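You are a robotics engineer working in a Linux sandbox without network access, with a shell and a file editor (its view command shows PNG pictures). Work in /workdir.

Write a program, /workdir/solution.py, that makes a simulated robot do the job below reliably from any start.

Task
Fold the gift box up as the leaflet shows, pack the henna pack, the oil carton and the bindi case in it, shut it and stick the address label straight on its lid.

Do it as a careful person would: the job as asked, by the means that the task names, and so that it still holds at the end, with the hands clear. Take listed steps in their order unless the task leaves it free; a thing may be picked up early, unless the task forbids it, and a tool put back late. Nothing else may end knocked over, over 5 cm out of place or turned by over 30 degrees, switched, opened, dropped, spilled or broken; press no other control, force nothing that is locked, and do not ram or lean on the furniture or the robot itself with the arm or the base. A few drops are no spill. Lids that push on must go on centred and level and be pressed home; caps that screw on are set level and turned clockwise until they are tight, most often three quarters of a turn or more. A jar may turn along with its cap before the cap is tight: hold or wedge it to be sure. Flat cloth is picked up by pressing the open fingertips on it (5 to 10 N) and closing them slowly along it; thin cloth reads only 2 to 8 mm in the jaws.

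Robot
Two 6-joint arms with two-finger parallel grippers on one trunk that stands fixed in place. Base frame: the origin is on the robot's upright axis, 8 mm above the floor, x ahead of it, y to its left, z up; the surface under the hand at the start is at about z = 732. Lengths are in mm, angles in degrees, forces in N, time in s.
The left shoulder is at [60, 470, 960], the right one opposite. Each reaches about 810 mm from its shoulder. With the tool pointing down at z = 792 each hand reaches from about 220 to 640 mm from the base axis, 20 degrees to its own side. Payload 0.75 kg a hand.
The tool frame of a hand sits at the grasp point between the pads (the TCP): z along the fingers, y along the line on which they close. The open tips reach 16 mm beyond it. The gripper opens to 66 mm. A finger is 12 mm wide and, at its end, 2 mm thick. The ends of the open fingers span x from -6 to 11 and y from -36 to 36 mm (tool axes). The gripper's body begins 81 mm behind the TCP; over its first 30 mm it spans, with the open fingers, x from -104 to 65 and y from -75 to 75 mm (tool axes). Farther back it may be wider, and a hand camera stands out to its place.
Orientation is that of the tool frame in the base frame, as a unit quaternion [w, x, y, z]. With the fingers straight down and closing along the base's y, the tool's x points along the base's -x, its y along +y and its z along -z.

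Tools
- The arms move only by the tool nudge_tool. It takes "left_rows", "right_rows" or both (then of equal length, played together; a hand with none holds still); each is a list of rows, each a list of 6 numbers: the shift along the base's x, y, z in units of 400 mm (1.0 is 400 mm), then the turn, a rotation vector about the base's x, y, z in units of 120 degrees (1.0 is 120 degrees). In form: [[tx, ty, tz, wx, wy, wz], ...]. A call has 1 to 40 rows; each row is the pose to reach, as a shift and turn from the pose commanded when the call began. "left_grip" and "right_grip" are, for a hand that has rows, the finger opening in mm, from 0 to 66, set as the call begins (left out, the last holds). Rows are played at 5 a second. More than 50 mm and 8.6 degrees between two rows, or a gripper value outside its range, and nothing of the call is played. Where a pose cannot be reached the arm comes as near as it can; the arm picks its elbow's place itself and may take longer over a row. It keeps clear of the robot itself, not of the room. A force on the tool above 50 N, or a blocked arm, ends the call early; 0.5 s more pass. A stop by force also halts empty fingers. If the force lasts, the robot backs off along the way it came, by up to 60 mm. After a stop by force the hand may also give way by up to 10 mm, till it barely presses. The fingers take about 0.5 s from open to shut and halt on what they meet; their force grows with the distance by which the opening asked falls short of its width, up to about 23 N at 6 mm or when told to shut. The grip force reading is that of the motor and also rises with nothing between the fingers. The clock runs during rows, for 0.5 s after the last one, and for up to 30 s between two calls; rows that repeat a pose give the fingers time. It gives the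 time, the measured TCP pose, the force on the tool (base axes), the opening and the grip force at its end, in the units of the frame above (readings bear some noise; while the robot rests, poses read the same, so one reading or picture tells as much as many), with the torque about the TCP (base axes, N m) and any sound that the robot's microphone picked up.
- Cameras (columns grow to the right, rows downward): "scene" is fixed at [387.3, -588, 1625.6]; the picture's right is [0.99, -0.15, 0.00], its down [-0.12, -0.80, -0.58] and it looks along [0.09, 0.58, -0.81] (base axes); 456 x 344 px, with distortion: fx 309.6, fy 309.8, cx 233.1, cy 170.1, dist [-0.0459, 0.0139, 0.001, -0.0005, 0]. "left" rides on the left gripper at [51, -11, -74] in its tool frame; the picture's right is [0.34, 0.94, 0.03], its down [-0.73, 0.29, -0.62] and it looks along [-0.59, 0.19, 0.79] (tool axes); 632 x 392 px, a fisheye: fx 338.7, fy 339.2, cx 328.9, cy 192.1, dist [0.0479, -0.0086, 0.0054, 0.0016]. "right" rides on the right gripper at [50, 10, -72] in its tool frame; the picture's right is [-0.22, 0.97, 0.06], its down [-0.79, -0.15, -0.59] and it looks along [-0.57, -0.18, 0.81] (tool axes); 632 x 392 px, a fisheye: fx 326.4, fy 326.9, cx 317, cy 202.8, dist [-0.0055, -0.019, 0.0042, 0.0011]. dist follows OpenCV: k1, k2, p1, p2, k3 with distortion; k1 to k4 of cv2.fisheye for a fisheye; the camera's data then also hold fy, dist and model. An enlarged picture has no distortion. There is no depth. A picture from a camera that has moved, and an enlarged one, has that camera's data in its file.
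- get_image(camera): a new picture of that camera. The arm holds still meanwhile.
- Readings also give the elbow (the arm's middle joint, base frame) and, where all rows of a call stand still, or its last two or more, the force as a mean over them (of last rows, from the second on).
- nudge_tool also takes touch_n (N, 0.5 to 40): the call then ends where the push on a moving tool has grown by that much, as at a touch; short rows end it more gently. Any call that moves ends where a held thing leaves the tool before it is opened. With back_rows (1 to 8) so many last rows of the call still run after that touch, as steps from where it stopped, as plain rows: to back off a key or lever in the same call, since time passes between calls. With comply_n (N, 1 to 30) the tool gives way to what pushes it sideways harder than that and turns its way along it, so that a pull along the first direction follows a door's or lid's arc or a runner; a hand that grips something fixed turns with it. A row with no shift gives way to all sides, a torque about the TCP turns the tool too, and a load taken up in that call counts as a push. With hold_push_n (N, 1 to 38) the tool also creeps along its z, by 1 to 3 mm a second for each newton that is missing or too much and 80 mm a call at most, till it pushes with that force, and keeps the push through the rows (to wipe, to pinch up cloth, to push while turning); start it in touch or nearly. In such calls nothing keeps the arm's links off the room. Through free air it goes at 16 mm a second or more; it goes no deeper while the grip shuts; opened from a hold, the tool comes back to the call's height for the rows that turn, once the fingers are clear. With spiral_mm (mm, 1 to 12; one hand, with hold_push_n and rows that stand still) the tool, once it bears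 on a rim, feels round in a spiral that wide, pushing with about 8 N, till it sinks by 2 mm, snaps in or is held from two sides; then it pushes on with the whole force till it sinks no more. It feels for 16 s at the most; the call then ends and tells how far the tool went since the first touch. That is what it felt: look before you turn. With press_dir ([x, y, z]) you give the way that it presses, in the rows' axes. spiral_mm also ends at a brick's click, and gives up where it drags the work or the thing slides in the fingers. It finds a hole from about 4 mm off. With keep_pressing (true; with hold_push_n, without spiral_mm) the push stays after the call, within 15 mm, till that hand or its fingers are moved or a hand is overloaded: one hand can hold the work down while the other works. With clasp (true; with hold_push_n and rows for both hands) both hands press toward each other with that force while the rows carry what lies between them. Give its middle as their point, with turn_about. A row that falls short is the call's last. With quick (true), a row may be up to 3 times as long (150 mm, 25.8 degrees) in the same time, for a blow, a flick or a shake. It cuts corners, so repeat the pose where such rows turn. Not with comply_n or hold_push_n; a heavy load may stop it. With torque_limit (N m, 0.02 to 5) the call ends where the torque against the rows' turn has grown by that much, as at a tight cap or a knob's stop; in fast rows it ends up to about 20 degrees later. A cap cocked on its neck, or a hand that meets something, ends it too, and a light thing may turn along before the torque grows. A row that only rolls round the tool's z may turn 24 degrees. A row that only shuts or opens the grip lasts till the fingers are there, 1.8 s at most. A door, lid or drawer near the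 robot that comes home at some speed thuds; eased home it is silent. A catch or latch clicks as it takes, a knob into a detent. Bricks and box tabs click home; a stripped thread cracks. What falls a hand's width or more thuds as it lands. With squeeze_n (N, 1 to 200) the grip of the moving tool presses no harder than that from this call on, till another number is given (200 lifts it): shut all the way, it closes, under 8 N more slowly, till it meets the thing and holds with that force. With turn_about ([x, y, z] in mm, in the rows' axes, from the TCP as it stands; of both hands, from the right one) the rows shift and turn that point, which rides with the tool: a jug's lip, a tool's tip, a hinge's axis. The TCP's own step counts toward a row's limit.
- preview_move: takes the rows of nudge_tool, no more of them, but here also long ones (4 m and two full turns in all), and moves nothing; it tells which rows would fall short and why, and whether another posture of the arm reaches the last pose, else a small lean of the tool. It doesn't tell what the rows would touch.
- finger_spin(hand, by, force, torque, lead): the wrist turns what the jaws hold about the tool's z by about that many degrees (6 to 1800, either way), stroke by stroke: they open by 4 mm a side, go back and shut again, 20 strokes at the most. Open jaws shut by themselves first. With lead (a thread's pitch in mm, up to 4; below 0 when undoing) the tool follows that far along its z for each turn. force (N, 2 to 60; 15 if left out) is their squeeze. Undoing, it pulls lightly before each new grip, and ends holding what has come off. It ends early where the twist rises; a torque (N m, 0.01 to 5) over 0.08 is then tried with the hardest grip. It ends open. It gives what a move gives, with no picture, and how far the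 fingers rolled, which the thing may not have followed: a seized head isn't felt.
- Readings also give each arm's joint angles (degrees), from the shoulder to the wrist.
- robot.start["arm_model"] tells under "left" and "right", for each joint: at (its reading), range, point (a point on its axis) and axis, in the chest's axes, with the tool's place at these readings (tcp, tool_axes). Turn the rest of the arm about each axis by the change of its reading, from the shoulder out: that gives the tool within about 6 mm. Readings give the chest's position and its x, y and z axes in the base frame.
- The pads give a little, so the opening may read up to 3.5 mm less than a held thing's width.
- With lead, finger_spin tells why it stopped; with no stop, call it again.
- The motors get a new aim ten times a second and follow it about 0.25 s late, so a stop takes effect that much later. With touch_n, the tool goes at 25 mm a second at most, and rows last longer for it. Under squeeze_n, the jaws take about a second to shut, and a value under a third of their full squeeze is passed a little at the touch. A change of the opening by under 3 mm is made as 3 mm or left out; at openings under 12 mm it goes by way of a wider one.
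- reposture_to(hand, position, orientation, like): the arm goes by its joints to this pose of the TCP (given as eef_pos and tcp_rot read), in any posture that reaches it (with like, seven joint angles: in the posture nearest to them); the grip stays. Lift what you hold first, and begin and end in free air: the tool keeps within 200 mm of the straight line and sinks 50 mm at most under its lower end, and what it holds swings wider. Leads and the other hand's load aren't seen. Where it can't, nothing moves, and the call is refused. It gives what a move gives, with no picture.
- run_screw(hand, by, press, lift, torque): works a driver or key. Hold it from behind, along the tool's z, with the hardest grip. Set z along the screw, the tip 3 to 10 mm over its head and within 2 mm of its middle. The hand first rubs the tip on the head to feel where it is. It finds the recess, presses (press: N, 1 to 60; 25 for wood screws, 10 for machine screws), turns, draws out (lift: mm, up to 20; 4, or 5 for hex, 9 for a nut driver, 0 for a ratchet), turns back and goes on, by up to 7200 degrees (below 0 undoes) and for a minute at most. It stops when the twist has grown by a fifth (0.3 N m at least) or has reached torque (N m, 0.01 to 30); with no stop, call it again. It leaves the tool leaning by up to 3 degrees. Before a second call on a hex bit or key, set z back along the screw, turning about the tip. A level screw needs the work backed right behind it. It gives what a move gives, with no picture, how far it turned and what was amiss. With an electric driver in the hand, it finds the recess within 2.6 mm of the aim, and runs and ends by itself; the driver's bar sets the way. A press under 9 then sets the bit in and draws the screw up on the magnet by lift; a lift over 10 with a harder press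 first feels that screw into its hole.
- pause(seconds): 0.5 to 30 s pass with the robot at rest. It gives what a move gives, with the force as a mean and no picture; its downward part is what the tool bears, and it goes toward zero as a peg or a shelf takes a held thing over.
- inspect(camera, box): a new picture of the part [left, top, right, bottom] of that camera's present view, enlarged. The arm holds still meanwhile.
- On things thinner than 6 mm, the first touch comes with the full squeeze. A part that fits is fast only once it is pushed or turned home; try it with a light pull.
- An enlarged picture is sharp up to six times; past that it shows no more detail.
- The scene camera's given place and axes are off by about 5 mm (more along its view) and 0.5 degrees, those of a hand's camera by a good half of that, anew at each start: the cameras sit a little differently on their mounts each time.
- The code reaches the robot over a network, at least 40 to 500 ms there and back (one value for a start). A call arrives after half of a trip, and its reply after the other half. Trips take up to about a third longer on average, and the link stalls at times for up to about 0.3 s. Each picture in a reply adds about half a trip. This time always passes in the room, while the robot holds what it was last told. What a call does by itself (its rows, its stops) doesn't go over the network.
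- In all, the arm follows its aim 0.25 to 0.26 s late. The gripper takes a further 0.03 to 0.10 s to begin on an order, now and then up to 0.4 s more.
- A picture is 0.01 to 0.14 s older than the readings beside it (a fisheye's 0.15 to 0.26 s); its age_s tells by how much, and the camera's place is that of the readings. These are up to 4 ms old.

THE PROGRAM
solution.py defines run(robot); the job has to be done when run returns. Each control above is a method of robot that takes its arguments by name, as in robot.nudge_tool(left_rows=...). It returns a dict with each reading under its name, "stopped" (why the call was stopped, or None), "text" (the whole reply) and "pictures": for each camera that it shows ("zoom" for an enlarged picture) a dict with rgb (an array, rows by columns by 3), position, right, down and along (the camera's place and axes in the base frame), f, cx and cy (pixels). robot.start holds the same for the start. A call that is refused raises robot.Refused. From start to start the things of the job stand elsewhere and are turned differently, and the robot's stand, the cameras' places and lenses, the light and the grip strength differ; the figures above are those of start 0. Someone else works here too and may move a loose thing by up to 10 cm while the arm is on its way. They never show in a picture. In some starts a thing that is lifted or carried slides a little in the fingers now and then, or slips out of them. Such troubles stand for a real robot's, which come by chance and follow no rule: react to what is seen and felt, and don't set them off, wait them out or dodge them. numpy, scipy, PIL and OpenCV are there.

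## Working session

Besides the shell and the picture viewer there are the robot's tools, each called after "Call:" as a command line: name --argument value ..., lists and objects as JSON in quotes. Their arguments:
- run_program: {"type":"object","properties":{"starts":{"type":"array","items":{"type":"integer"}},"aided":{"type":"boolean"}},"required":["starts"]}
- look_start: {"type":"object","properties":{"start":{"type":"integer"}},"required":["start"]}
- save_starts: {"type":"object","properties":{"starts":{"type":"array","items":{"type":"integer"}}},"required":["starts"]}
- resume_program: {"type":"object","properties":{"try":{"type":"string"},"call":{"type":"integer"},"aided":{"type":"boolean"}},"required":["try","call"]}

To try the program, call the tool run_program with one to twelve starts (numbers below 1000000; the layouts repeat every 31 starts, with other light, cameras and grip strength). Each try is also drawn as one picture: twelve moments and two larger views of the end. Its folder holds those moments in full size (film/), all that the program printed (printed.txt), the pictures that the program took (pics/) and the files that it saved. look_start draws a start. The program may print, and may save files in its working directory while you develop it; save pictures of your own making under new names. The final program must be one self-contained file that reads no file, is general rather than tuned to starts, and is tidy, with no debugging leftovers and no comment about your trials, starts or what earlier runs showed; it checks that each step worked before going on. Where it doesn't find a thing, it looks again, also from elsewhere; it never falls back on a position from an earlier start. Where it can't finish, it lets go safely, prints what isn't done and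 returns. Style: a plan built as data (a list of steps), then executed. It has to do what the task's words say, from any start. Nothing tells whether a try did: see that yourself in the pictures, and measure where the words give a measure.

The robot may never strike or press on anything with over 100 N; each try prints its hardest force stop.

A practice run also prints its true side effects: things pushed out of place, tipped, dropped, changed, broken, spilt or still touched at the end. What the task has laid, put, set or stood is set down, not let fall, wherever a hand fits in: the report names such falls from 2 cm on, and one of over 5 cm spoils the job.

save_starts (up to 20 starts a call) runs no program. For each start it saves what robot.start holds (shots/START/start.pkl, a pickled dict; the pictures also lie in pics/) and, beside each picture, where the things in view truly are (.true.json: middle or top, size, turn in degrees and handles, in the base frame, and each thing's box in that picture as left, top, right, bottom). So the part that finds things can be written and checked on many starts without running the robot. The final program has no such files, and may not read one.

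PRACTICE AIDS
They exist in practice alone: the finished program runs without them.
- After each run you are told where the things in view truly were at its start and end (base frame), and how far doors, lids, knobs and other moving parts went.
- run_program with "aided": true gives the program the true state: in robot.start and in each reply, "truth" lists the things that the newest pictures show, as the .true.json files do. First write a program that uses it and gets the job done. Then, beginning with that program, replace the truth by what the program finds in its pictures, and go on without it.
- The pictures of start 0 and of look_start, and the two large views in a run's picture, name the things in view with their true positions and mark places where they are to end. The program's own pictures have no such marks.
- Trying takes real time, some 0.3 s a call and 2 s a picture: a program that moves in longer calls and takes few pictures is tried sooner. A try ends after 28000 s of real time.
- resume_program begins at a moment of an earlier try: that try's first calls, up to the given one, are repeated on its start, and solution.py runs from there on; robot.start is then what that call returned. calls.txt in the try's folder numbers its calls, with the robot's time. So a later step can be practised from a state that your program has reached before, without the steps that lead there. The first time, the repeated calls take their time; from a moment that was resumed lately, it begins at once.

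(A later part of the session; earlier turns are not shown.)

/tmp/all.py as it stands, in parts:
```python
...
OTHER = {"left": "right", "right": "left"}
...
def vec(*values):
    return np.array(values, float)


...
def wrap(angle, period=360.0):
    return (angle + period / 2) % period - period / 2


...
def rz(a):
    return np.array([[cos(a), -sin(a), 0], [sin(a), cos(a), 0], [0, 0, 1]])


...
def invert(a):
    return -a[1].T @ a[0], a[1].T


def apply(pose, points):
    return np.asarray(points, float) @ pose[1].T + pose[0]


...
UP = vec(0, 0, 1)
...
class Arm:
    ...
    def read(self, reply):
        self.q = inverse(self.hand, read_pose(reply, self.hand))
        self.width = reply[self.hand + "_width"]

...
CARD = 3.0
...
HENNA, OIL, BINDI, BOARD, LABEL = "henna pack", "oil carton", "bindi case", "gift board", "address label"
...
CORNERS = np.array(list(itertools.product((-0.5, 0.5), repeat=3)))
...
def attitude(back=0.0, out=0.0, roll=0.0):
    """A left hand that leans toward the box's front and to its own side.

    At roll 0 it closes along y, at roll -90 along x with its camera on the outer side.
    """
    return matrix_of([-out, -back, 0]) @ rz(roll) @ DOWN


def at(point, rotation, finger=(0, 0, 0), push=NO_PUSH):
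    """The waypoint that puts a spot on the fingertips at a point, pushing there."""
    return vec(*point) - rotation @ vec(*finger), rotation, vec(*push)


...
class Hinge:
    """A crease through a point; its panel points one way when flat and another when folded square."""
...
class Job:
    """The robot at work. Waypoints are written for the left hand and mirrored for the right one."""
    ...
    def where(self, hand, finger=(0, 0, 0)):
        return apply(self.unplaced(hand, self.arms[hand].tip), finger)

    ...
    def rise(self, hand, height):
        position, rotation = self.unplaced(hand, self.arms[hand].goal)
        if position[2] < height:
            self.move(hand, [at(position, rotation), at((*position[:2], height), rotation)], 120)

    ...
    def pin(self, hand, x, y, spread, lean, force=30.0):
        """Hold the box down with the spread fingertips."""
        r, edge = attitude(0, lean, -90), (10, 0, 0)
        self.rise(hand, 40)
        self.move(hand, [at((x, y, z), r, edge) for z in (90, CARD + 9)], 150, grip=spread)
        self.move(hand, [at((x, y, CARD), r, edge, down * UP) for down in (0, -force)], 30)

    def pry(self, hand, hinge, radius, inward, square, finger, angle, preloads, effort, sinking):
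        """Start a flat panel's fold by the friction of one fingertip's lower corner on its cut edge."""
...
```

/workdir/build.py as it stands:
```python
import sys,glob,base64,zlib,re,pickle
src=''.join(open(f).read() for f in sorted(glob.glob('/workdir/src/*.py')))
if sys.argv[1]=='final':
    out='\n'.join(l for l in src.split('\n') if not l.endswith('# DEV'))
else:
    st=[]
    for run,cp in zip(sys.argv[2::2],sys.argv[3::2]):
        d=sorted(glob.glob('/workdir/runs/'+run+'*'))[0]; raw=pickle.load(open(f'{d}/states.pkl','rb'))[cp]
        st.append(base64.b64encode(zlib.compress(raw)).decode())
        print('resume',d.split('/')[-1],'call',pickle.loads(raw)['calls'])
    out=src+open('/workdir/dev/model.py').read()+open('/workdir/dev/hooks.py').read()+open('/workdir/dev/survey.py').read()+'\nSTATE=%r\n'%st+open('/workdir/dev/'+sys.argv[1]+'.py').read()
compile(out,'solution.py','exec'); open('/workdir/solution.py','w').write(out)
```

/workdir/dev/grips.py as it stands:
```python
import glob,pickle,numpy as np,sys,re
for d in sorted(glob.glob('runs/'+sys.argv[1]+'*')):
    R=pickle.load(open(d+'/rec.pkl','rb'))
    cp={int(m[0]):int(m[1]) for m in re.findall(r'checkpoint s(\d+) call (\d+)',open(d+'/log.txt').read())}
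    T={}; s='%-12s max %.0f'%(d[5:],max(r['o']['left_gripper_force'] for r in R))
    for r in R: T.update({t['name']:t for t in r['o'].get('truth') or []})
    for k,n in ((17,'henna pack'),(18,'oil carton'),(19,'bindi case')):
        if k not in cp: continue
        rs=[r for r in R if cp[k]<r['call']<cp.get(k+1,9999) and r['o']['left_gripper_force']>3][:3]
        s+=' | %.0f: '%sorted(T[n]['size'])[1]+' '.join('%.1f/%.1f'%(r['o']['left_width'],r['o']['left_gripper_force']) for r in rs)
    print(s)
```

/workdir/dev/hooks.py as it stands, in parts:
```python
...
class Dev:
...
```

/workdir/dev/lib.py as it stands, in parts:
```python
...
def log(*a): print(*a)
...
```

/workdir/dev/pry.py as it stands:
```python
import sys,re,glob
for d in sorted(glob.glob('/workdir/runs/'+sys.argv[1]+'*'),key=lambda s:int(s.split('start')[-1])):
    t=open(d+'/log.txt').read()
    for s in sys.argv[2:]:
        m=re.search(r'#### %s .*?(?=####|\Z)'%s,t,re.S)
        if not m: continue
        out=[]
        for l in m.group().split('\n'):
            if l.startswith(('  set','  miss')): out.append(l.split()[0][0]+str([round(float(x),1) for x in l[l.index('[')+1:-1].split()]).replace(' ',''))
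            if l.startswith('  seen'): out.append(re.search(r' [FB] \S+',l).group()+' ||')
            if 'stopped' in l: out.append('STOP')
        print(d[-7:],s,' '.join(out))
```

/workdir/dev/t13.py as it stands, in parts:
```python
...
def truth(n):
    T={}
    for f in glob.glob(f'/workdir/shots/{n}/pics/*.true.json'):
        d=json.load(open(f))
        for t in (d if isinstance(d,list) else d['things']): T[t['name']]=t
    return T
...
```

```bash
cd /workdir; ./S 087; python3 dev/grips.py 087; python3 dev/pry.py 087 4
```

```text
== 087_start31 s27 call 691 t 1698 cpu 65
CHECK FAILED raise the front wall
CHECK FAILED raise the back wall
CHECK FAILED pack the henna pack
== 087_start35 s27 call 710 t 1607 cpu 68
CHECK FAILED make room to fold
CHECK FAILED make room to fold
CHECK FAILED make room to fold
CHECK FAILED make room to fold
== 087_start36 s27 call 646 t 1641 cpu 62
CHECK FAILED make room to fold
== 087_start37 s27 call 622 t 1385 cpu 61
== 087_start38 s27 call 635 t 1506 cpu 61
CHECK FAILED make room to fold
== 087_start39 s4 call 90 t 153 cpu 9
CHECK FAILED raise the front wall
CHECK FAILED raise the front wall
CHECK FAILED raise the front wall
CHECK FAILED raise the front wall
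FAILED 4 Traceback (most recent call last):
== 087_start40 s24 call 585 t 1378 cpu 59
CHECK FAILED make room to fold
CHECK FAILED shut the lid
FAILED 24 Traceback (most recent call last):
== 087_start41 s27 call 644 t 1481 cpu 61
== 087_start42 s27 call 627 t 1366 cpu 59
== 087_start46 s25 call 594 t 1296 cpu 58
CHECK FAILED make room to fold
CHECK FAILED peel the label off its feeder
CHECK FAILED peel the label off its feeder
CHECK FAILED peel the label off its feeder
FAILED 25 Traceback (most recent call last):
== 087_start47 s27 call 654 t 1370 cpu 62
CHECK FAILED make room to fold
== 087_start48 s27 call 657 t 1569 cpu 64
CHECK FAILED make room to fold
18:53
087_start31  max 24 | 30: 29.4/4.9 0.0/9.1 0.0/10.0 | 23:  | 42: 41.3/4.2 41.3/3.8 41.3/4.4
087_start35  max 30 | 30: 29.8/3.4 29.8/3.1 29.8/3.3 | 26: 25.4/3.8 25.4/4.0 25.4/3.6 | 37: 37.2/3.2 37.2/3.3
087_start36  max 26 | 30: 29.6/3.1 29.6/3.5 29.6/3.2 | 24: 23.7/5.1 23.7/4.7 23.7/4.8 | 40: 39.2/4.3 39.2/5.3 39.2/5.2
087_start37  max 34 | 30: 29.8/5.2 29.8/5.4 29.8/5.3 | 24: 23.7/5.7 23.7/5.9 23.7/5.4 | 40: 39.7/4.7 39.7/3.8 39.7/4.1
087_start38  max 33 | 30: 29.1/5.6 29.1/4.9 29.1/5.7 | 25:  | 41: 39.7/4.6 39.7/4.5 39.7/4.8
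087_start39  max 26
087_start40  max 34 | 30: 29.5/4.4 29.5/4.0 29.5/4.2 | 22: 21.8/4.0 21.8/4.1 21.8/4.3 | 41: 40.5/4.5 40.5/5.2 40.5/4.7
087_start41  max 25 | 30:  | 25: 24.7/4.4 24.7/5.1 24.7/4.7 | 40: 39.5/4.0 39.5/4.3 39.5/3.9
087_start42  max 33 | 30: 29.6/4.1 29.6/3.4 29.6/4.1 | 24: 23.8/3.1 23.8/4.1 23.8/3.4 | 42: 41.7/3.5 41.7/4.1 41.7/4.1
087_start46  max 34 | 30: 29.4/4.3 29.4/5.1 29.4/4.7 | 24: 22.8/5.6 22.8/6.0 22.8/5.7 | 41: 40.2/4.5 40.2/4.0 40.2/4.4
087_start47  max 32 | 30: 29.7/3.7 29.7/3.9 29.7/3.3 | 25: 24.2/3.6 24.2/3.8 24.2/4.0 | 41: 39.8/3.9 39.8/3.7 39.8/4.0
087_start48  max 30 | 30: 29.4/3.2 | 24: 23.4/5.7 23.4/5.9 23.4/5.7 | 37: 36.4/3.2 36.4/3.7 36.4/3.8
start31 4 s[1.5,1.6,0.5] s[-0.5,1.4,-0.0] m[16.9,11.8,-7.7]  F 12/11 || s[5.2,1.2,0.4] s[-0.6,1.4,-0.0] m[6.3,10.6,-11.1]  F 41/39 ||
start35 4 s[1.6,0.5,0.9] s[-0.3,0.5,0.5] m[-6.5,1.1,-3.6]  F 28/28 ||
start36 4 s[0.7,0.3,0.6] s[-0.5,0.4,0.1] m[-6.6,1.8,-4.6]  F 27/28 ||
start37 4 s[2.1,0.1,-0.2] s[-0.7,-0.1,-0.3] m[-8.0,1.0,-5.4]  F 27/26 ||
start38 4 s[0.6,1.6,0.3] s[-0.3,1.5,0.1] m[-8.8,2.0,-5.6]  F 27/26 ||
start39 4 s[0.0,-0.7,-0.2] m[17.9,13.2,-8.8]  F -2/0 || s[0.3,-0.4,0.1] m[17.8,14.1,-8.6]  F -2/0 || s[0.1,-0.4,-0.2] m[17.5,13.7,-10.4]  F -3/0 || s[0.4,-0.5,0.2] m[17.9,12.8,-8.7]  F -2/0 ||
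start40 4 s[1.0,0.5,1.1] s[-0.4,0.5,0.0] m[-8.6,0.7,-5.1]  F 26/26 ||
start41 4 s[0.1,0.7,-0.3] m[-7.3,1.7,-5.4]  F 27/26 ||
start42 4 s[0.7,-1.6,0.1] s[-0.3,-1.5,-0.0] m[-7.8,-0.7,-4.7]  F 26/27 ||
start46 4 s[2.3,1.1,0.7] s[-0.2,1.4,0.3] m[-6.3,1.7,-3.9]  F 30/28 ||
start47 4 s[2.3,1.0,0.4] s[-0.5,1.1,0.1] m[-6.8,1.9,-4.7]  F 27/27 ||
start48 4 s[2.0,-0.5,1.1] s[-0.6,-0.5,0.8] m[-6.9,-0.1,-3.8]  F 27/28 ||
```

```bash
cd /workdir; cat V; ./V 087_start39 4 | head -30; echo; grep -n -A28 "#### 17" runs/087_start31/log.txt | cut -c1-200 | head -50
```

```text
#!/bin/bash
# verbose log of steps a..b of a run: ./V 067_start4 11 12
cd /workdir; D=$(ls -d runs/${1}* | head -1); awk -v a=$2 -v b=${3:-$2} '/^####/{s=$2} s>=a&&s<=b' $D/log.txt | grep -v "^  File\|^    \|  survey\|^$" | sed "s/\['stops so far[^']*'\]//" | cut -c1-${4:-190}
#### 4 raise the front wall
#91 R [29 -3 19] e[0.7 -1.1 -0.9] F[-4 -3 2] w40 |  
#92 R [29 -3 10] e[1.4 -0.7 -1 ] F[3 3 29] w39 | box[364,28,751] 
#93 L [-78 14 17] e[0.4 0.1 -0.7] F[1 -0 2] w66 R [29 -3 10] e[1.4 -0.7 -1 ] F[4 2 30] w39 |  
#94 L [-78 14 9] e[0.5 0.4 -0.4] F[-0 -1 12] w65 R [29 -3 10] e[1.5 -0.8 -1.1] F[4 3 30] w39 |  
#95 L [-74 14 9] e[0.4 -0.1 -0.4] F[-14 1 -2] w66 R [29 -3 10] e[1.4 -1.2 -1.3] F[13 4 30] w40 |  
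  set [ 0.   -0.72 -0.18]
#96 L [-42 20 56] e[18.1 14.1 -8.8] F[-1 1 -1] w66 R [29 -3 10] e[0.2 -1.4 -1.1] F[3 -1 23] w40 |  
  miss [17.85 13.21 -8.82]
#97 L [-67 20 55] e[0.7 0.3 -1.4] F[3 -5 -2] w66 R [29 -3 10] e[0.3 -1.2 -1 ] F[1 1 22] w40 |  
  seen [370.  23.] 4.7 err [-0.5  0.3] 0.1 F -2/0
CHECK FAILED raise the front wall
#108 R [29 -3 19] e[-0.6 0.3 0.7] F[-3 -3 2] w40 |  
#109 R [29 -3 10] e[-0.5 -0.6 -1.1] F[2 4 30] w40 |  
#110 L [-78 14 17] e[0.2 0.2 -0.7] F[2 -1 2] w66 R [29 -3 10] e[-0.5 -0.6 -1.1] F[1 3 31] w40 |  
#111 L [-78 14 9] e[0.6 0.4 -0.7] F[2 -1 12] w65 R [29 -3 10] e[-0.5 -0.7 -1.2] F[2 1 30] w40 |  
#112 L [-74 14 8] e[0.6 0.2 -0.2] F[-15 -1 -1] w66 R [29 -3 10] e[-0.5 -1 -1.4] F[16 4 28] w40 |  
  set [ 0.26 -0.41  0.07]
#113 L [-42 20 56] e[18 15 -8.7] F[-2 4 -1] w66 R [29 -3 10] e[-1 -0.8 -1.2] F[5 1 23] w40 |  
  miss [17.77 14.11 -8.55]
#114 L [-67 20 54] e[0.9 0 -0.5] F[4 -5 -2] w66 R [29 -3 10] e[-0.9 -0.6 -1 ] F[1 4 20] w40 |  
  seen [370.  24.] 4.8 err [-0.2  1.3] 0.1 F -2/0
CHECK FAILED raise the front wall
#125 R [29 -3 19] e[1.1 -1.2 0.4] F[-3 -3 2] w40 |  
#126 R [29 -3 10] e[1.4 -1.2 -1 ] F[4 2 32] w39 |  
#127 L [-78 14 17] e[-0.1 -0.2 -0.9] F[-0 0 2] w66 R [29 -3 10] e[1.3 -1.2 -1 ] F[2 2 32] w39 |  
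#128 L [-78 14 9] e[-0.3 0.5 -0.6] F[2 -3 6] w65 R [29 -3 10] e[1.3 -1.2 -1 ] F[3 3 31] w39 |  
#129 L [-74 14 9] e[0.5 0.2 -0.5] F[-14 -1 -1] w66 R [29 -3 10] e[1.2 -1.7 -1.1] F[13 3 28] w40 | y5 
  set [ 0.15 -0.43 -0.24]
#130 L [-42 20 56] e[17.8 14.8 -10.4] F[-2 3 1] w66 R [29 -3 10] e[0.6 -1.7 -1.2] F[4 1 24] w40 |  

256:#### 17 pack the henna pack
257-  place [375.     0.   733.65] 0 cost 0 now 3
258-#389 R [-15 -270 150] e[0.5 -0 1.6] F[5 3 -2] w66 | Ri=88 
259-  match henna pack [0.94 0.68 0.78 0.52] [544.37 338.05 749.28] [122.69  29.85  15.26]
260-  found henna pack err [-0.3  2.  -0.9] 0.1 [-2.3 -0.2 -1.7]
261-#406 L [165 302 90] e[-0.5 -0 -1.5] F[7 -2 -1] w66 |  
262-#407 L [165 302 53] e[-1 0.3 -0.4] F[2 -1 3] w66 |  
263-  hover [-0.26  0.55 -0.  ] 0.9078947368421053
264-#409 L [165 302 43] e[-1 -0.3 -0.8] F[2 0 2] w51 |  
265-#410 L [165 302 13] e[-0.4 0.3 -0.7] F[1 -1 2] w51 |  
266-#411 L [165 302 13] e[-1.6 0.1 -3.2] F[1 0 2] w29 |  
267-#412 L [165 302 93] e[-0.3 -0 0.2] F[2 -0 0] w5 |  ['stopped in row 4 (left hand): the held thing left the tool; the comman']
268-#413 L [165 302 93] e[-1.7 -0.6 0 ] F[0 -1 0] w0 R [-15 -270 150] e[0.1 0.1 -1.5] F[-3 -2 1] w66 |  
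269-#414 L [-30 185 100] e[-0.6 -0.6 0.2] F[4 -4 -3] w0 |  
270-  watch 83 of 88
271-#416 L [13 0 43] e[0.4 -0.6 0 ] F[-3 4 1] w0 |  
272-TROUBLE Traceback (most recent call last):
273-  File "solution.py", line 1800, in carry_out
274-    step.action()
275-    ~~~~~~~~~~~^^
276-  File "solution.py", line 1764, in <lambda>
277-    return Step(f"pack the {name}", lambda: job.pack(name, slot), lambda: job.packed(name), 4)
278-                                            ~~~~~~~~^^^^^^^^^^^^
279-  File "solution.py", line 1547, in pack
280-    self.put(gift, slot, along, box_unmoved)
281-    ~~~~~~~~^^^^^^^^^^^^^^^^^^^^^^^^^^^^^^^^
282-  File "solution.py", line 1565, in put
283-    raise Failed(f"the {gift.name} slipped out of the fingers")
284-<run_path>.Failed: the henna pack slipped out of the fingers
```

```bash
cd /workdir && ./V 087_start46 23 26 | cut -c1-210 | head -75
```

```text
#### 23 bend the tuck flap
#553 L [2 84 65] e[-0.4 1.8 -3.3] F[1 -0 3] w0 |  
#554 L [2 84 57] e[-1.4 1.8 -3.8] F[2 -1 22] w0 | Rw=87 
#555 L [2 84 57] e[-1.4 1.8 -3.9] F[2 -0 23] w0 R [-0 -160 190] e[0.4 -0.2 0.2] F[5 3 0] w66 |  
#556 L [2 84 57] e[-1.4 1.8 -3.9] F[3 -1 22] w0 R [53 -104 196] e[-0.6 -0.3 0 ] F[-3 -3 1] w40 |  
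#557 L [2 84 57] e[-1.4 1.8 -3.9] F[2 -1 22] w0 R [53 -58 175] e[-0.6 0.6 -0.1] F[-3 -4 0] w40 |  
#558 R [53 -58 175] e[1.1 0.9 0.8] F[-5 -6 4] w2 | Lbe=90 
#559 L [2 84 57] e[-1.2 1.8 -3.9] F[3 -0 23] w0 R [30 -58 149] e[-1.1 1.5 2 ] F[-5 -5 6] w2 | y-3 lid=2 flap=98 Lfe=90 
#561 L [2 84 57] e[-1.2 1.8 -4 ] F[2 -2 23] w0 R [37 -58 169] e[-1.3 0.8 0.8] F[-0 2 -1] w2 | flap=44 
#562 L [2 84 57] e[-1.3 1.8 -4 ] F[2 0 23] w0 R [33 -58 164] e[-1.1 0.5 1.1] F[1 -0 3] w2 | flap=59 
#563 R [33 -58 164] e[-0.8 0.2 -1.2] F[1 0 2] w20 | flap=57 
#564 L [2 84 57] e[-1.3 1.8 -4 ] F[2 -1 22] w0 R [53 -104 196] e[1 0 0.5] F[-4 -2 1] w20 |  
#565 L [2 84 57] e[-1.3 1.8 -4 ] F[2 -1 23] w0 R [-0 -160 190] e[1.1 -0 0.5] F[4 2 -1] w20 |  
  seen [391.  -1.] -3.6 err [-0.6 -0.3] -0.3 flap 57/57 Lt 90/83 Li 90/96 Rt 90/84 Ri 90/95
== checkpoint s24 call 574 t 1237 cpu 56 box[392, -2, 739] y-3 t0 F=90? B=90? flap=57? Lfe=89 Lbe=89? Lo=90 Lt=83 Li=96 Lw=84 Rfe=89 Rbe=89? Ro=90 Rt=84 Ri=95 Rw=87
#### 24 shut the lid
#575 L [2 84 65] e[-1.5 1.4 -3.2] F[1 -1 2] w0 | Lfe=89 Lbe=89 
#576 L [2 84 57] e[-1.9 1.1 -4 ] F[-0 0 23] w0 |  
#577 L [2 84 57] e[-1.9 1.1 -4 ] F[-0 -0 21] w0 R [49 -40 197] e[-1.7 0.2 1.1] F[-7 -8 -2] w34 |  
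#578 L [2 84 57] e[-1.9 1.1 -4 ] F[0 -0 20] w0 R [40 -33 147] e[-1 -0.2 1.3] F[-0 -1 5] w34 | box[392,-1,739] lid=2 flap=99 
#579 L [2 84 57] e[-1.9 1.2 -4.1] F[1 -0 22] w0 R [38 -33 148] e[-2.2 -0.2 -1.6] F[3 3 2] w29 | lid=3 flap=104 
#580 L [2 84 57] e[-2 1.1 -4 ] F[6 -2 22] w0 R [-32 -32 69] e[0.5 0.2 0.7] F[-2 1 4] w29 | lid=71 flap=117 Lw=88 Rw=88 
#581 L [2 84 57] e[-2 1.1 -4 ] F[-1 1 17] w0 R [-38 -32 69] e[2.5 -0.2 2 ] F[4 6 1] w30 | lid=70 flap=110 Lbe=90 
#582 L [2 84 57] e[-2 1.2 -4 ] F[-3 0 16] w0 R [-40 -33 75] e[-0.2 1.9 3.1] F[-3 -5 3] w36 | lid=71 flap=102 Lbe=89 
#583 L [2 84 57] e[-1.8 1.3 -4.1] F[-2 1 17] w0 R [-43 -33 55] e[0.1 2.1 8.4] F[0 -1 21] w36 | lid=83 flap=96 Lw=89 Rw=89 
#585 L [2 84 57] e[-1.9 1.4 -4 ] F[-3 1 17] w0 R [-43 -33 115] e[-0.9 0.3 -0.5] F[-1 -0 -3] w36 | box[393,-1,739] Lw=88 Rw=88 
  seen [391.  -1.] -3.3 err [-1.1 -0.5] -0.1 lid 97/83 flap 88/96 Lt 90/83 Li 90/96 Rt 90/84 Ri 90/95
== checkpoint s25 call 594 t 1296 cpu 58 box[393, -1, 739] y-3 t0 F=90? B=90? lid=83? flap=96? Lfe=89 Lbe=89 Lo=90 Lt=83 Li=96 Lw=88 Rfe=89? Rbe=89? Ro=90 Rt=84 Ri=95 Rw=88
#### 25 peel the label off its feeder
#595 L [-83 376 260] e[-0.6 0.2 1.3] F[4 -2 1] w66 |  
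#596 R [-39 -382 260] e[0 -0.6 0.5] F[4 1 2] w66 |  
  match address label [1.] [ 271.79 -428.11  815.34] [78.08 55.3   0.2 ]
  found address label err [-0.3  0.5 -0.6] -0.5 [0.1 0.3 0.2]
#603 R [-108 -433 109] e[0.1 -0.1 1 ] F[2 3 1] w66 |  
#604 R [-108 -433 69] e[-0.5 -0.7 1.2] F[-10 -1 27] w64 |  
#605 R [-87 -431 87] e[-21.2 -2.5 -15.2] F[-6 -2 11] w65 |  ['stops so far: 1, the hardest at 50 N', 'stopped in row 4 (right hand): the force on the tool passed its limit ']
TROUBLE Traceback (most recent call last):
<run_path>.Failed: a hand ran into something
#606 L [-84 377 264] e[-0.2 -0 2 ] F[0 -0 -2] w66 |  
#607 L [-84 377 265] e[-0 0.1 2.5] F[-0 -1 -2] w66 |  
#608 L [-84 377 306] e[-0.8 0.4 2.5] F[1 -0 -3] w66 |  
#609 R [-109 -434 75] e[2.3 1.2 0.9] F[0 -0 -4] w63 |  
#610 R [-109 -434 76] e[3 0.7 0.7] F[-0 -1 -3] w66 |  
#611 R [-112 -434 116] e[1.9 0.4 0.4] F[-0 -1 -3] w66 |  
#612 R [-0 -0 157] e[0.4 0.3 1.7] F[-2 -6 0] w66 |  
#613 R [-0 -0 110] e[1.1 0.5 2.1] F[2 1 3] w66 |  
#614 L [45 105 140] e[-0.1 -0.3 -0.6] F[-5 3 1] w66 |  
#616 L [90 85 150] e[-0.6 1.3 -0.1] F[-9 6 0] w66 |  
#618 L [-15 175 125] e[-0.6 -0.2 1.3] F[5 -2 -1] w66 |  
  in hand [0.24 0.21] [ 0.68 -0.25 -0.45] [-0.   -1.23 -0.33]
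CHECK FAILED peel the label off its feeder
#619 L [-83 376 260] e[-0.8 -0.7 1.1] F[3 -1 1] w66 |  
#620 R [-39 -382 260] e[2.4 -0.8 1.1] F[4 2 0] w66 |  
#621 R [-39 -382 260] e[1.8 -0.7 0.7] F[4 2 2] w66 |  
#622 R [-121 -347 290] e[1.4 -0.7 -2 ] F[-3 -3 -3] w66 |  
#624 R [8 -340 290] e[1.8 -1.3 -2.2] F[-6 -2 -2] w66 |  
#626 R [-83 -440 193] e[2 0.3 0.1] F[0 1 3] w66 |  
#627 R [-83 -440 179] e[1 -0.1 -0.8] F[0 1 2] w66 |  
#629 R [-132 -381 158] e[1.6 -0 0.4] F[3 3 -0] w66 |  
#630 R [-132 -381 157] e[2 0.1 0.1] F[1 0 2] w66 |  
  match address label [1.] [ 271.61 -428.18  815.07] [77.96 55.29  0.2 ]
  found address label err [-0.5  0.4 -0.8] -0.5 [-0.   0.3  0.2]
#632 R [-108 -433 109] e[1.6 -0.3 0.4] F[3 2 -0] w66 |  
#633 R [-108 -433 69] e[0.5 -1.1 1.1] F[-8 -0 22] w65 |  
#634 R [-87 -431 86] e[-19.6 -2.8 -15.3] F[-7 -2 12] w64 |  ['stops so far: 2, the hardest at 51 N', 'stopped in row 4 (right hand): the force on the tool passed its limit ']
TROUBLE Traceback (most recent call last):
<run_path>.Failed: a hand ran into something
#635 L [-85 376 264] e[0.4 -0 2.1] F[0 -0 -3] w66 |  
#636 L [-85 376 265] e[0.5 -0 2.1] F[-1 -1 -3] w66 |  
#637 L [-85 376 306] e[-0.4 0.3 2.6] F[0 0 -3] w66 |  
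#638 R [-107 -434 74] e[1.7 0.7 0.9] F[-1 -1 -3] w63 |  
#639 R [-107 -434 75] e[2.6 0.1 0.7] F[0 -1 -3] w66 |  
#640 R [-111 -434 116] e[1.1 0.4 0.7] F[-1 0 -4] w66 |  
#641 R [-0 -0 157] e[-0.6 0.6 1.2] F[-2 -7 0] w66 |  
#642 R [-0 -0 110] e[-0.1 1.4 1.4] F[1 1 2] w66 |  
```

```bash
cd /workdir && cat > dev/inbox.py <<'E'
exec(open('/workdir/dev/lib.py').read())
import re
for d in sorted(sum((glob.glob('runs/'+a+'*') for a in sys.argv[1:]),[])):
    R=pickle.load(open(d+'/rec.pkl','rb'))
    cp={int(m[0]):int(m[1]) for m in re.findall(r'checkpoint s(\d+) call (\d+)',open(d+'/log.txt').read())}
    if 20 not in cp: continue
    s='%-11s'%d[5:]
    for k,n in ((18,HENNA),(20,HENNA),(20,OIL),(20,BINDI)):
        T={}
        for r in R:
            if r['call']<=cp.get(k,0): T.update({t['name']:t for t in r['o'].get('truth') or []})
        if n not in T: continue
        b=T['gift box']; t=T[n]; Rb=rz(b['yaw']+90); p=(vec(*t['centre'])-b['centre'])@Rb
        c=(CORNERS*t['size'])@rz(t['yaw']-b['yaw']-90).T+p
        s+=' | %s x %.0f..%.0f y %.0f..%.0f z%.0f t%d'%(n[0],c[:,0].min(),c[:,0].max(),c[:,1].min(),c[:,1].max(),p[2],t['tilt'])
    print(s)
E
python3 dev/inbox.py 085 087; python3 - <<'E'
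import pickle
R=pickle.load(open('/workdir/runs/087_start31/rec.pkl','rb'))
for r in R:
    if 409<=r['call']<=414:
        print(r['call'],r['o']['left_eef_pos'],r['o']['left_width'],[(t['centre'],t['yaw'],t['tilt']) for t in r['o'].get('truth') or [] if t['name']=='henna pack'],r['o']['stopped'],[l for l in r['o']['text'].split('\n') if 'heard' in l])
E
```

```text
085_start12 | h x 15..47 y -63..62 z10 t0 | h x 16..48 y -63..62 z10 t0 | o x -17..9 y -73..3 z13 t0 | b x -35..12 y 21..59 z10 t0
085_start14 | h x 13..45 y -63..63 z10 t0 | h x 14..50 y -63..63 z10 t0 | o x -14..13 y -77..-3 z13 t0 | b x -37..15 y 16..58 z9 t0
085_start18 | h x 8..44 y -57..69 z10 t0 | h x 9..45 y -58..68 z10 t0 | o x -15..10 y -72..-2 z14 t0 | b x -43..6 y 18..57 z9 t0
085_start19 | h x 9..41 y -69..57 z10 t0 | h x 14..50 y -67..59 z10 t0 | o x -12..10 y -66..-0 z12 t0 | b x -44..10 y 18..60 z10 t0
085_start32 | h x 16..46 y -65..60 z10 t0 | h x 17..47 y -66..59 z10 t0 | o x -13..10 y -70..-4 z12 t0 | b x -39..15 y 17..61 z10 t0
085_start33 | h x 11..45 y -63..63 z10 t0 | h x 11..49 y -64..63 z10 t0 | o x -17..7 y -71..-3 z13 t0 | b x -44..7 y 15..57 z9 t0
085_start34 | h x 14..44 y -60..65 z10 t0 | h x 16..50 y -59..67 z10 t0 | o x -13..12 y -68..2 z13 t0 | b x -38..15 y 18..61 z10 t0
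085_start44 | h x 11..43 y -67..59 z10 t0 | h x 17..51 y -66..60 z10 t0 | o x -15..11 y -68..6 z12 t0 | b x -43..9 y 20..62 z9 t0
087_start31 | h x 16..46 y -62..63 z10 t0 | h x 16..48 y -62..64 z10 t0 | o x -16..9 y -69..-1 z13 t0 | b x -42..11 y 19..61 z9 t0
087_start35 | h x 16..46 y -66..58 z10 t0 | h x 18..50 y -67..59 z10 t0 | o x -15..13 y -72..4 z13 t0 | b x -38..10 y 20..58 z8 t0
087_start36 | h x 14..48 y -60..66 z10 t0 | h x 15..47 y -59..66 z10 t0 | o x -15..9 y -72..-1 z12 t0 | b x -37..14 y 19..60 z9 t0
087_start37 | h x 8..40 y -62..64 z10 t0 | h x 13..49 y -61..65 z10 t0 | o x -16..10 y -72..-2 z12 t0 | b x -40..10 y 21..61 z10 t0
087_start38 | h x 12..46 y -67..59 z10 t0 | h x 14..46 y -66..59 z10 t0 | o x -16..10 y -74..-2 z12 t0 | b x -39..14 y 16..58 z9 t0
087_start40 | h x 16..48 y -65..60 z10 t0 | h x 17..47 y -66..60 z10 t0 | o x -15..7 y -66..-0 z13 t0 | b x -46..6 y 19..60 z10 t0
087_start41 | h x 15..45 y -62..62 z10 t0 | h x 16..48 y -63..63 z10 t0 | o x -16..10 y -69..5 z13 t0 | b x -38..12 y 18..58 z9 t0
087_start42 | h x 12..44 y -66..60 z10 t0 | h x 16..50 y -65..61 z10 t0 | o x -14..10 y -68..2 z13 t0 | b x -40..14 y 17..59 z10 t0
087_start46 | h x 11..43 y -64..61 z10 t0 | h x 16..50 y -63..63 z10 t0 | o x -16..9 y -67..3 z14 t0 | b x -50..1 y 19..60 z23 t35
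087_start47 | h x 12..44 y -63..63 z10 t0 | h x 18..48 y -64..61 z10 t0 | o x -16..9 y -72..0 z12 t0 | b x -33..18 y 20..61 z9 t0
087_start48 | h x 19..49 y -67..58 z10 t0 | h x 19..49 y -67..58 z10 t0 | o x -11..13 y -75..-5 z14 t0 | b x -39..8 y 20..58 z10 t0
409 [538.4, 342.8, 794.7] 51.0 [([540.0, 341.0, 749.0], 67.0, 0)] None []
410 [539.0, 343.6, 764.6] 51.0 [([540.0, 341.0, 749.0], 67.0, 0)] None []
411 [537.8, 343.4, 762.1] 29.4 [([538.0, 342.0, 749.0], 67.0, 0)] None []
412 [538.9, 342.8, 845.8] 4.7 [([538.0, 343.0, 749.0], 67.0, 0)] stopped in row 4 (left hand): the held thing left the tool; the commanded pose is now the measured one []
413 [537.6, 342.2, 845.7] 0.0 [([538.0, 343.0, 749.0], 67.0, 0)] None []
414 [344.0, 225.4, 849.7] 0.0 [([538.0, 343.0, 749.0], 67.0, 0)] None []
```

```bash
cd /workdir && cat > dev/gtrace.py <<'E'
exec(open('/workdir/dev/lib.py').read())
import re
k=int(sys.argv[1]); n={17:HENNA,18:OIL,19:BINDI}[k]
for a in sys.argv[2:]:
  for d in sorted(glob.glob('runs/'+a+'*')):
    R=pickle.load(open(d+'/rec.pkl','rb'))
    cp={int(m[0]):int(m[1]) for m in re.findall(r'checkpoint s(\d+) call (\d+)',open(d+'/log.txt').read())}
    T={}; last=None; print(d)
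    for r in R:
        T.update({t['name']:t for t in r['o'].get('truth') or []})
        if not(cp.get(k,0)<r['call']<cp.get(25,9999)) or n not in T or 'gift box' not in T: continue
        b=T['gift box']; t=T[n]; Rb=rz(b['yaw']+90); p=(vec(*t['centre'])-b['centre'])@Rb
        tip=apply(invert(r['box']),r['arms']['left']['tip'][0])
        if abs(p[1])<200 and abs(p[0])<60 and (last is None or np.abs(p-last).max()>1.5): print('  ',r['call'],max(s for s in cp if cp[s]<r['call']),'gift',p.round(),'yaw',wrap(t['yaw']-b['yaw']-90,180),'tilt',t['tilt'],'tip',tip.round(),'w',r['o']['left_width'],b['centre'][:2]); last=p
E
python3 dev/gtrace.py 19 087_start46 087_start40 085_start19 085_start33 085_start18
```

```text
runs/087_start46
   485 19 gift [ 14. 181.  98.] yaw 74.0 tilt 18 tip [ 13. 182.  95.] w 40.2 [375.0, -2.0]
   486 19 gift [-31. 188. 102.] yaw 1.0 tilt 16 tip [-30. 186. 100.] w 40.2 [375.0, -2.0]
   488 19 gift [-25.  34.  52.] yaw 6.0 tilt 32 tip [-24.  34.  47.] w 40.2 [374.0, -1.0]
   489 19 gift [-24.  39.  24.] yaw 2.0 tilt 39 tip [-12.  37.  17.] w 40.6 [383.0, -4.0]
   512 21 gift [-23.  39.  10.] yaw 0.0 tilt 0 tip [ 55. 105. 116.] w 1.8 [386.0, -7.0]
   578 24 gift [-23.  38.  10.] yaw 0.0 tilt 0 tip [ 0. 85. 53.] w 0.0 [392.0, -1.0]
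runs/087_start40
   497 19 gift [-40. 184. 101.] yaw 1.0 tilt 14 tip [-32. 186.  98.] w 40.5 [376.0, 5.0]
   499 19 gift [-25.  34.  53.] yaw 1.0 tilt 6 tip [-20.  35.  50.] w 40.5 [376.0, 5.0]
   500 19 gift [-20.  40.  18.] yaw 0.0 tilt 7 tip [-15.  40.  15.] w 40.5 [376.0, 5.0]
   501 19 gift [-20.  40.  10.] yaw 0.0 tilt 0 tip [-15.  39.  16.] w 47.5 [376.0, 5.0]
   526 21 gift [-21.  38.  11.] yaw 2.0 tilt 2 tip [ 55. 105. 120.] w 1.8 [374.0, 4.0]
   529 21 gift [-23.  38.  10.] yaw 2.0 tilt 3 tip [ 35.  94. 121.] w 1.8 [376.0, 5.0]
runs/085_start19
   466 19 gift [-35. 186. 105.] yaw 1.0 tilt 14 tip [-30. 186. 100.] w 41.9 [368.0, -5.0]
   468 19 gift [-24.  35.  51.] yaw 0.0 tilt 7 tip [-21.  35.  47.] w 41.9 [368.0, -5.0]
   469 19 gift [-17.  39.  17.] yaw 0.0 tilt 7 tip [-14.  39.  13.] w 41.9 [368.0, -5.0]
   470 19 gift [-17.  39.  10.] yaw 0.0 tilt 0 tip [-13.  39.  13.] w 47.8 [368.0, -5.0]
   520 22 gift [-19.  38.  10.] yaw 0.0 tilt 0 tip [ 48.  62. 112.] w 21.4 [376.0, -4.0]
   539 23 gift [-17.  38.  10.] yaw 0.0 tilt 0 tip [ 1. 85. 57.] w 0.0 [376.0, -5.0]
runs/085_start33
   479 19 gift [-38. 187. 102.] yaw 0.0 tilt 14 tip [-30. 187.  99.] w 39.6 [382.0, -2.0]
   481 19 gift [-25.  34.  58.] yaw 2.0 tilt 13 tip [-18.  34.  52.] w 39.6 [382.0, -2.0]
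   482 19 gift [-17.  35.  20.] yaw 2.0 tilt 19 tip [-13.  36.  13.] w 39.6 [381.0, -2.0]
   483 19 gift [-18.  36.   9.] yaw 2.0 tilt 0 tip [-12.  36.  13.] w 46.5 [381.0, -2.0]
   533 22 gift [-20.  35.   9.] yaw 2.0 tilt 0 tip [ 49.  63. 111.] w 21.0 [390.0, -3.0]
   537 22 gift [-19.  37.   9.] yaw 2.0 tilt 0 tip [ 37. 114. 128.] w 50.4 [389.0, -3.0]
runs/085_start18
   483 19 gift [-34. 187. 102.] yaw 0.0 tilt 14 tip [-30. 186. 101.] w 38.1 [379.0, 1.0]
   485 19 gift [-23.  33.  54.] yaw 0.0 tilt 7 tip [-20.  32.  51.] w 38.1 [379.0, 1.0]
   486 19 gift [-19.  38.  19.] yaw 0.0 tilt 7 tip [-14.  37.  16.] w 38.1 [380.0, 1.0]
   487 19 gift [-19.  39.   9.] yaw 0.0 tilt 0 tip [-14.  39.  16.] w 44.1 [380.0, 1.0]
   509 21 gift [-20.  38.   9.] yaw 1.0 tilt 0 tip [ 52. 108. 116.] w 1.9 [381.0, 1.0]
```

```bash
cd /workdir && cat > dev/goff.py <<'E'
exec(open('/workdir/dev/lib.py').read())
import re
for d in sorted(sum((glob.glob('runs/'+a+'*') for a in sys.argv[1:]),[])):
    R=pickle.load(open(d+'/rec.pkl','rb'))
    cp={int(m[0]):int(m[1]) for m in re.findall(r'checkpoint s(\d+) call (\d+)',open(d+'/log.txt').read())}
    s=d[14:]
    for k,n in {17:HENNA,18:OIL,19:BINDI}.items():
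        if k not in cp: continue
        T={}; a=b=None; prev=None
        for r in R:
            T.update({t['name']:t for t in r['o'].get('truth') or []})
            if not(cp[k]<r['call']<cp.get(k+1,9999)) or n not in T: continue
            t=T[n]; w=r['o']['left_width']; tip=r['arms']['left']['tip']; bx=T['gift box']
            if abs(w-sorted(t['size'])[1])<2.5:
                p=(vec(*t['centre'])-bx['centre'])@rz(bx['yaw']+90)+1.5*UP; q=apply(invert(r['box']),tip[0])
                if a is None: a=q[2]-(p[2]-t['size'][2]/2)
                if abs(p[1])<80 and q[2]<30: b=(p-q).round(),t['tilt']
        if b: s+=' | %s h %.0f off %s t%d'%(n[0],a,b[0],b[1])
    print(s.replace('. ',' ').replace('.]',']'))
E
python3 dev/goff.py 085 087
```

```text
12 | h h 3 off [-0 -0  1] t28 | o h 4 off [-2 -1  7] t11 | b h 3 off [2 1 1] t7
14 | h h 0 off [-3  1  7] t28 | o h 2 off [-1 -3  6] t11 | b h 3 off [ 3 -1  5] t7
18 | h h 4 off [-5  7  4] t29 | o h 3 off [-2  0  8] t12 | b h 3 off [-5  0  5] t7
19 | h h 1 off [-4 -4  5] t28 | o h 1 off [-3  2  9] t11 | b h 2 off [-3  0  5] t7
32 | h h 4 off [-3 -3  2] t28 | o h 3 off [-2 -1  7] t11 | b h 2 off [2 0 7] t6
33 | h h 2 off [-3  0  5] t29 | o h 2 off [-3 -2  9] t11 | b h 2 off [-5 -1  8] t19
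34 | h h 4 off [-2  4  4] t16 | o h 1 off [-2  4  9] t11 | b h 1 off [2 1 8] t6
44 | h h 1 off [-6 -3  7] t28 | o h -1 off [-4  5 11] t12 | b h 7 off [-3  3  0] t0
31 | h h 2 off [-2  2  3] t28 | o h 2 off [-1  1  7] t11 | b h 2 off [-2 -0  2] t8
35 | h h 1 off [-3 -3  5] t27 | o h 3 off [-0  1  7] t11 | b h 3 off [-1  1  5] t7
36 | h h 4 off [-3  3  4] t28 | o h 4 off [-1 -2 10] t11 | b h 3 off [1 1 5] t7
37 | h h 1 off [-7  1  5] t29 | o h 3 off [-4 -2  6] t10 | b h 1 off [-2 -0  4] t7
38 | h h 1 off [-3 -3  5] t28 | o h 2 off [-2 -2  9] t11 | b h 1 off [ 2 -1  7] t7
39
40 | h h 4 off [-3 -2  4] t28 | o h 4 off [-2  1  8] t11 | b h 4 off [-5 -0  5] t7
41 | h h 3 off [-2 -0  4] t28 | o h 4 off [-1  3  6] t11 | b h 1 off [ 1 -0  5] t7
42 | h h 4 off [-2 -2  3] t28 | o h 3 off [-2  1  6] t11 | b h 4 off [ 1 -1  4] t7
46 | h h -2 off [-3 -1  8] t29 | o h 0 off [-3  1  8] t11 | b h 4 off [-12   2   8] t39
47 | h h 4 off [-2  1  3] t28 | o h 4 off [-2  0  5] t11 | b h 1 off [6 0 4] t7
48 | h h 3 off [-1 -4  3] t28 | o h 3 off [-1 -2  7] t12 | b h 6 off [-2 -1  3] t7
```

```bash
cd /workdir && for d in runs/085* runs/087*; do echo -n "${d:14} "; grep -A30 "#### 19" $d/log.txt | grep "found bindi\|hover" | head -2 | tr '\n' ' ' | cut -c1-150; echo; done; cat > /tmp/g.py <<'E'
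exec(open('/workdir/dev/lib.py').read())
import re
for d in sorted(glob.glob('runs/08[57]*')):
    R=pickle.load(open(d+'/rec.pkl','rb'))
    cp={int(m[0]):int(m[1]) for m in re.findall(r'checkpoint s(\d+) call (\d+)',open(d+'/log.txt').read())}
    if 19 not in cp: continue
    T={}; s=d[14:]; n=BINDI; out=[]
    for r in R:
        T.update({t['name']:t for t in r['o'].get('truth') or []})
        if cp[19]<r['call']<cp.get(20,9999) and abs(r['o']['left_width']-sorted(T[n]['size'])[1])<2.5:
            tip=r['arms']['left']['tip']; out.append((apply(invert(tip),vec(*T[n]['centre'])).round(), (vec(*T['gift box']['centre'])-r['box'][0])[:2].round(), r['arms']['left']['q'][[3,5]].round()))
    print(s,*out[0],'|',*out[-2])
E
python3 /tmp/g.py
```

```text
12   found bindi case err [ 2.2 -0.7  0.5] -0.9 [-2.7 -1.5 -1.1]   hover [1.47 1.69 0.  ] 0.85 

14   found bindi case err [ 0.5 -1.  -0.8] -0.0 [-0.2  0.2 -1.5]   hover [-1.23  1.25 -0.  ] 0.011627906976744186 

18   found bindi case err [ 0.5 -1.1 -1.1] -0.5 [-1.3 -0.5 -2.1]   hover [ 0.44 -0.34  0.  ] 1.0 

19   found bindi case err [1.5 0.8 0.5] -0.5 [-1.  -0.9  0.9]   hover [ 1.23 -0.23 -0.  ] 0.9888888888888889 

32   found bindi case err [-0.4  0.8  0.5] -0.0 [-0.9 -0.8 -1. ]   hover [-0.09 -0.34 -0.  ] 1.0 

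33   found bindi case err [-2.6  0.7  0.4] 0.3 [-3.9 -0.1  0.9]   hover [-0.26 -1.44 -0.  ] 0.863013698630137 

34   found bindi case err [-0.2  0.1  0.5] -0.2 [-3.5 -0.5 -0.1]   hover [ 0.29  0.23 -0.  ] 0.9770114942528736 

44   found bindi case err [-2.9 -0.8  0. ] 0.2 [-0.1  0.4 -2. ]   hover [ 0.05 -0.1  -0.  ] 1.0 

31   found bindi case err [ 0.4  1.1 -1.7] 0.1 [-2.5  0.1 -4.4]   hover [0.14 0.44 0.  ] 0.9876543209876543 

35   found bindi case err [ 0.3 -3.3 -0.2] 0.1 [-0.7  0.3 -2.3]   hover [ 0.86 -0.88 -0.  ] 0.8513513513513513 

36   found bindi case err [ 1.2 -1.   0.5] 0.1 [-3.1 -2.   1.1]   hover [ 0.47 -0.3  -0.  ] 0.7297297297297297 

37   found bindi case err [ 1.1 -0.6 -1.6] 0.0 [-0.9 -0.3 -1.1]   hover [ 0.72 -3.14 -0.  ] 0.7790697674418605 

38   found bindi case err [-0.9  0.1  0.4] 0.1 [-4.1 -0.5 -0.2]   hover [0. 0. 0.] 0.0 

39 
40   found bindi case err [-0.3  0.9  0.5] -0.1 [-0.6 -1.2 -0. ]   hover [ 0.71 -0.78  0.  ] 0.975609756097561 

41   found bindi case err [ 0.9  0.9 -0.5] 0.1 [-0.8 -1.   0.9]   hover [ 0.72 -0.86 -0.  ] 0.7875 

42   found bindi case err [-1.  -0.5  0.4] -0.3 [-3.8 -0.9 -0.1]   hover [-2.29  0.22 -0.  ] 1.0 

46   found bindi case err [ 1.4  0.7 -0.5] 0.1 [-1.1 -2.6 -1. ]   hover [ 0.07  1.08 -0.  ] 0.7195121951219512 

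47   found bindi case err [ 3.2 -0.3 -0.5] 0.2 [-5.1 -3.4 -0.1]   hover [ 3.97 -0.14  0.  ] 0.7066666666666667 

48   found bindi case err [-0.7 -1.1 -0.5] -0.4 [-0.3  0.1 -1.1]   hover [ 1.45 -1.26 -0.  ] 0.7945205479452054 

12 [-2. -8. -3.] [-5.  3.] [   0. -113.] | [-3. -3.  1.] [-5.  3.] [  -4. -119.]
14 [ 4.  4. -5.] [3. 6.] [ -4. -31.] | [ 6. -5. -6.] [3. 6.] [  -8. -122.]
18 [ 3.  1. -4.] [-2.  4.] [ 1. -4.] | [-5. -4. -3.] [-2.  4.] [  -2. -122.]
19 [ 1. -3. -4.] [-6. -5.] [-0. 23.] | [-9.  4. -5.] [-6. -5.] [  -4. -123.]
32 [-1. -2. -4.] [-3. -2.] [   1. -102.] | [-1.  2. -5.] [-3. -2.] [  -3. -126.]
33 [-10.   2.  -5.] [6. 0.] [-1. 10.] | [-1. -1. -7.] [6. 0.] [  -4. -122.]
34 [ 4.  7. -3.] [ 8. -1.] [  0. -79.] | [11.  0. -5.] [ 8. -1.] [  -3. -117.]
44 [-3.  0.  1.] [ 0. -3.] [  -7. -121.] | [-14. 144.  94.] [ 0. -3.] [ -19. -117.]
31 [ 4. -4. -4.] [-2.  3.] [  2. -44.] | [-5. -2. -1.] [-2.  3.] [  -2. -123.]
35 [ 4. -5. -3.] [-5.  4.] [ -0. -62.] | [-6. -4. -3.] [-5.  4.] [  -4. -121.]
36 [ 3.  1. -4.] [ 1. -0.] [  -2. -126.] | [ 2. -1. -4.] [ 1. -0.] [  -6. -123.]
37 [-5. -1. -6.] [-4. -5.] [  1. -88.] | [-5.  4. -5.] [-4. -5.] [  -3. -122.]
38 [ 4.  1. -6.] [3. 1.] [  -2. -113.] | [ 5. -0. -6.] [3. 1.] [  -5. -113.]
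40 [ 3.  2. -2.] [-1.  5.] [ -3. -23.] | [-6. -5. -2.] [-1.  5.] [  -7. -119.]
41 [-0. -5. -5.] [-4.  0.] [  3. -93.] | [-2.  0. -3.] [-4.  0.] [  -1. -120.]
42 [ 1. -4. -2.] [-3. -1.] [-3. 20.] | [-2.  1. -2.] [-3. -1.] [  -6. -122.]
46 [-2.  0. -2.] [ 1. -1.] [13. 42.] | [-1. -1. -4.] [0. 0.] [ -10. -116.]
47 [ 9.  2. -5.] [ 0. -1.] [  -2. -160.] | [ 6.  1. -3.] [ 0. -1.] [ -11. -124.]
48 [-10.  -0.  -1.] [ 0. -5.] [  0. -41.] | [-0.  5. -2.] [ 0. -5.] [  -3. -121.]
```

```bash
cd /workdir && cat > dev/e65.py <<'E'
def experiment(job):
    mv=Job.move; Dev.quiet=True
    def m(self,hands,path,speed=100.0,*a,**k):
        if len(path)>20:
            mv(self,hands,path[:9],speed); s='   RESULT F %.0f f%s e%s'%(Dev.truth['gift box front wall']['now'],self.rig.reply[hands+'_contact_force'],(self.where(hands)-path[8][0]).round(1))
            mv(self,hands,path[9:14],speed); log(s,'| F %.0f f%s e%s'%(Dev.truth['gift box front wall']['now'],self.rig.reply[hands+'_contact_force'],(self.where(hands)-path[13][0]).round(1)))
            return mv(self,hands,[at(path[13][0]-(8,0,0),path[13][1])],speed)
        return mv(self,hands,path,speed,*a,**k)
    Job.move=m
    hand=job.near
    job.pin(OTHER[hand], 29, 10, 40, 45)
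    for back,out,roll,pre in VARS:
        log('RESULT VAR',back,out,roll,pre,'F0',Dev.truth['gift box front wall']['now'])
        hinge, r, finger = Hinge((-51.6, 29, CARD / 2), (-1, 0, 0)), attitude(back, out, roll), (10, -33, 0)
        try: job.pry(hand, hinge, 52.1, (1, 0, 0), r, finger, 66, (pre, 12), 4.5,5)
        except Failed as e: log('RESULT',e); job.rise(hand,60)
VARS=((9,16,-90,15),(9,16,-105,15),(9,16,-90,10),(9,16,-90,21),(2,16,-90,15),(16,16,-90,15),(9,28,-90,15),(9,5,-90,15),(9,16,-120,15),(9,16,-79,15),(9,16,-105,10),(2,16,-105,15))
E
python3 build.py e65 087_start39 s4
```

```text
resume 087_start39 call 90
```

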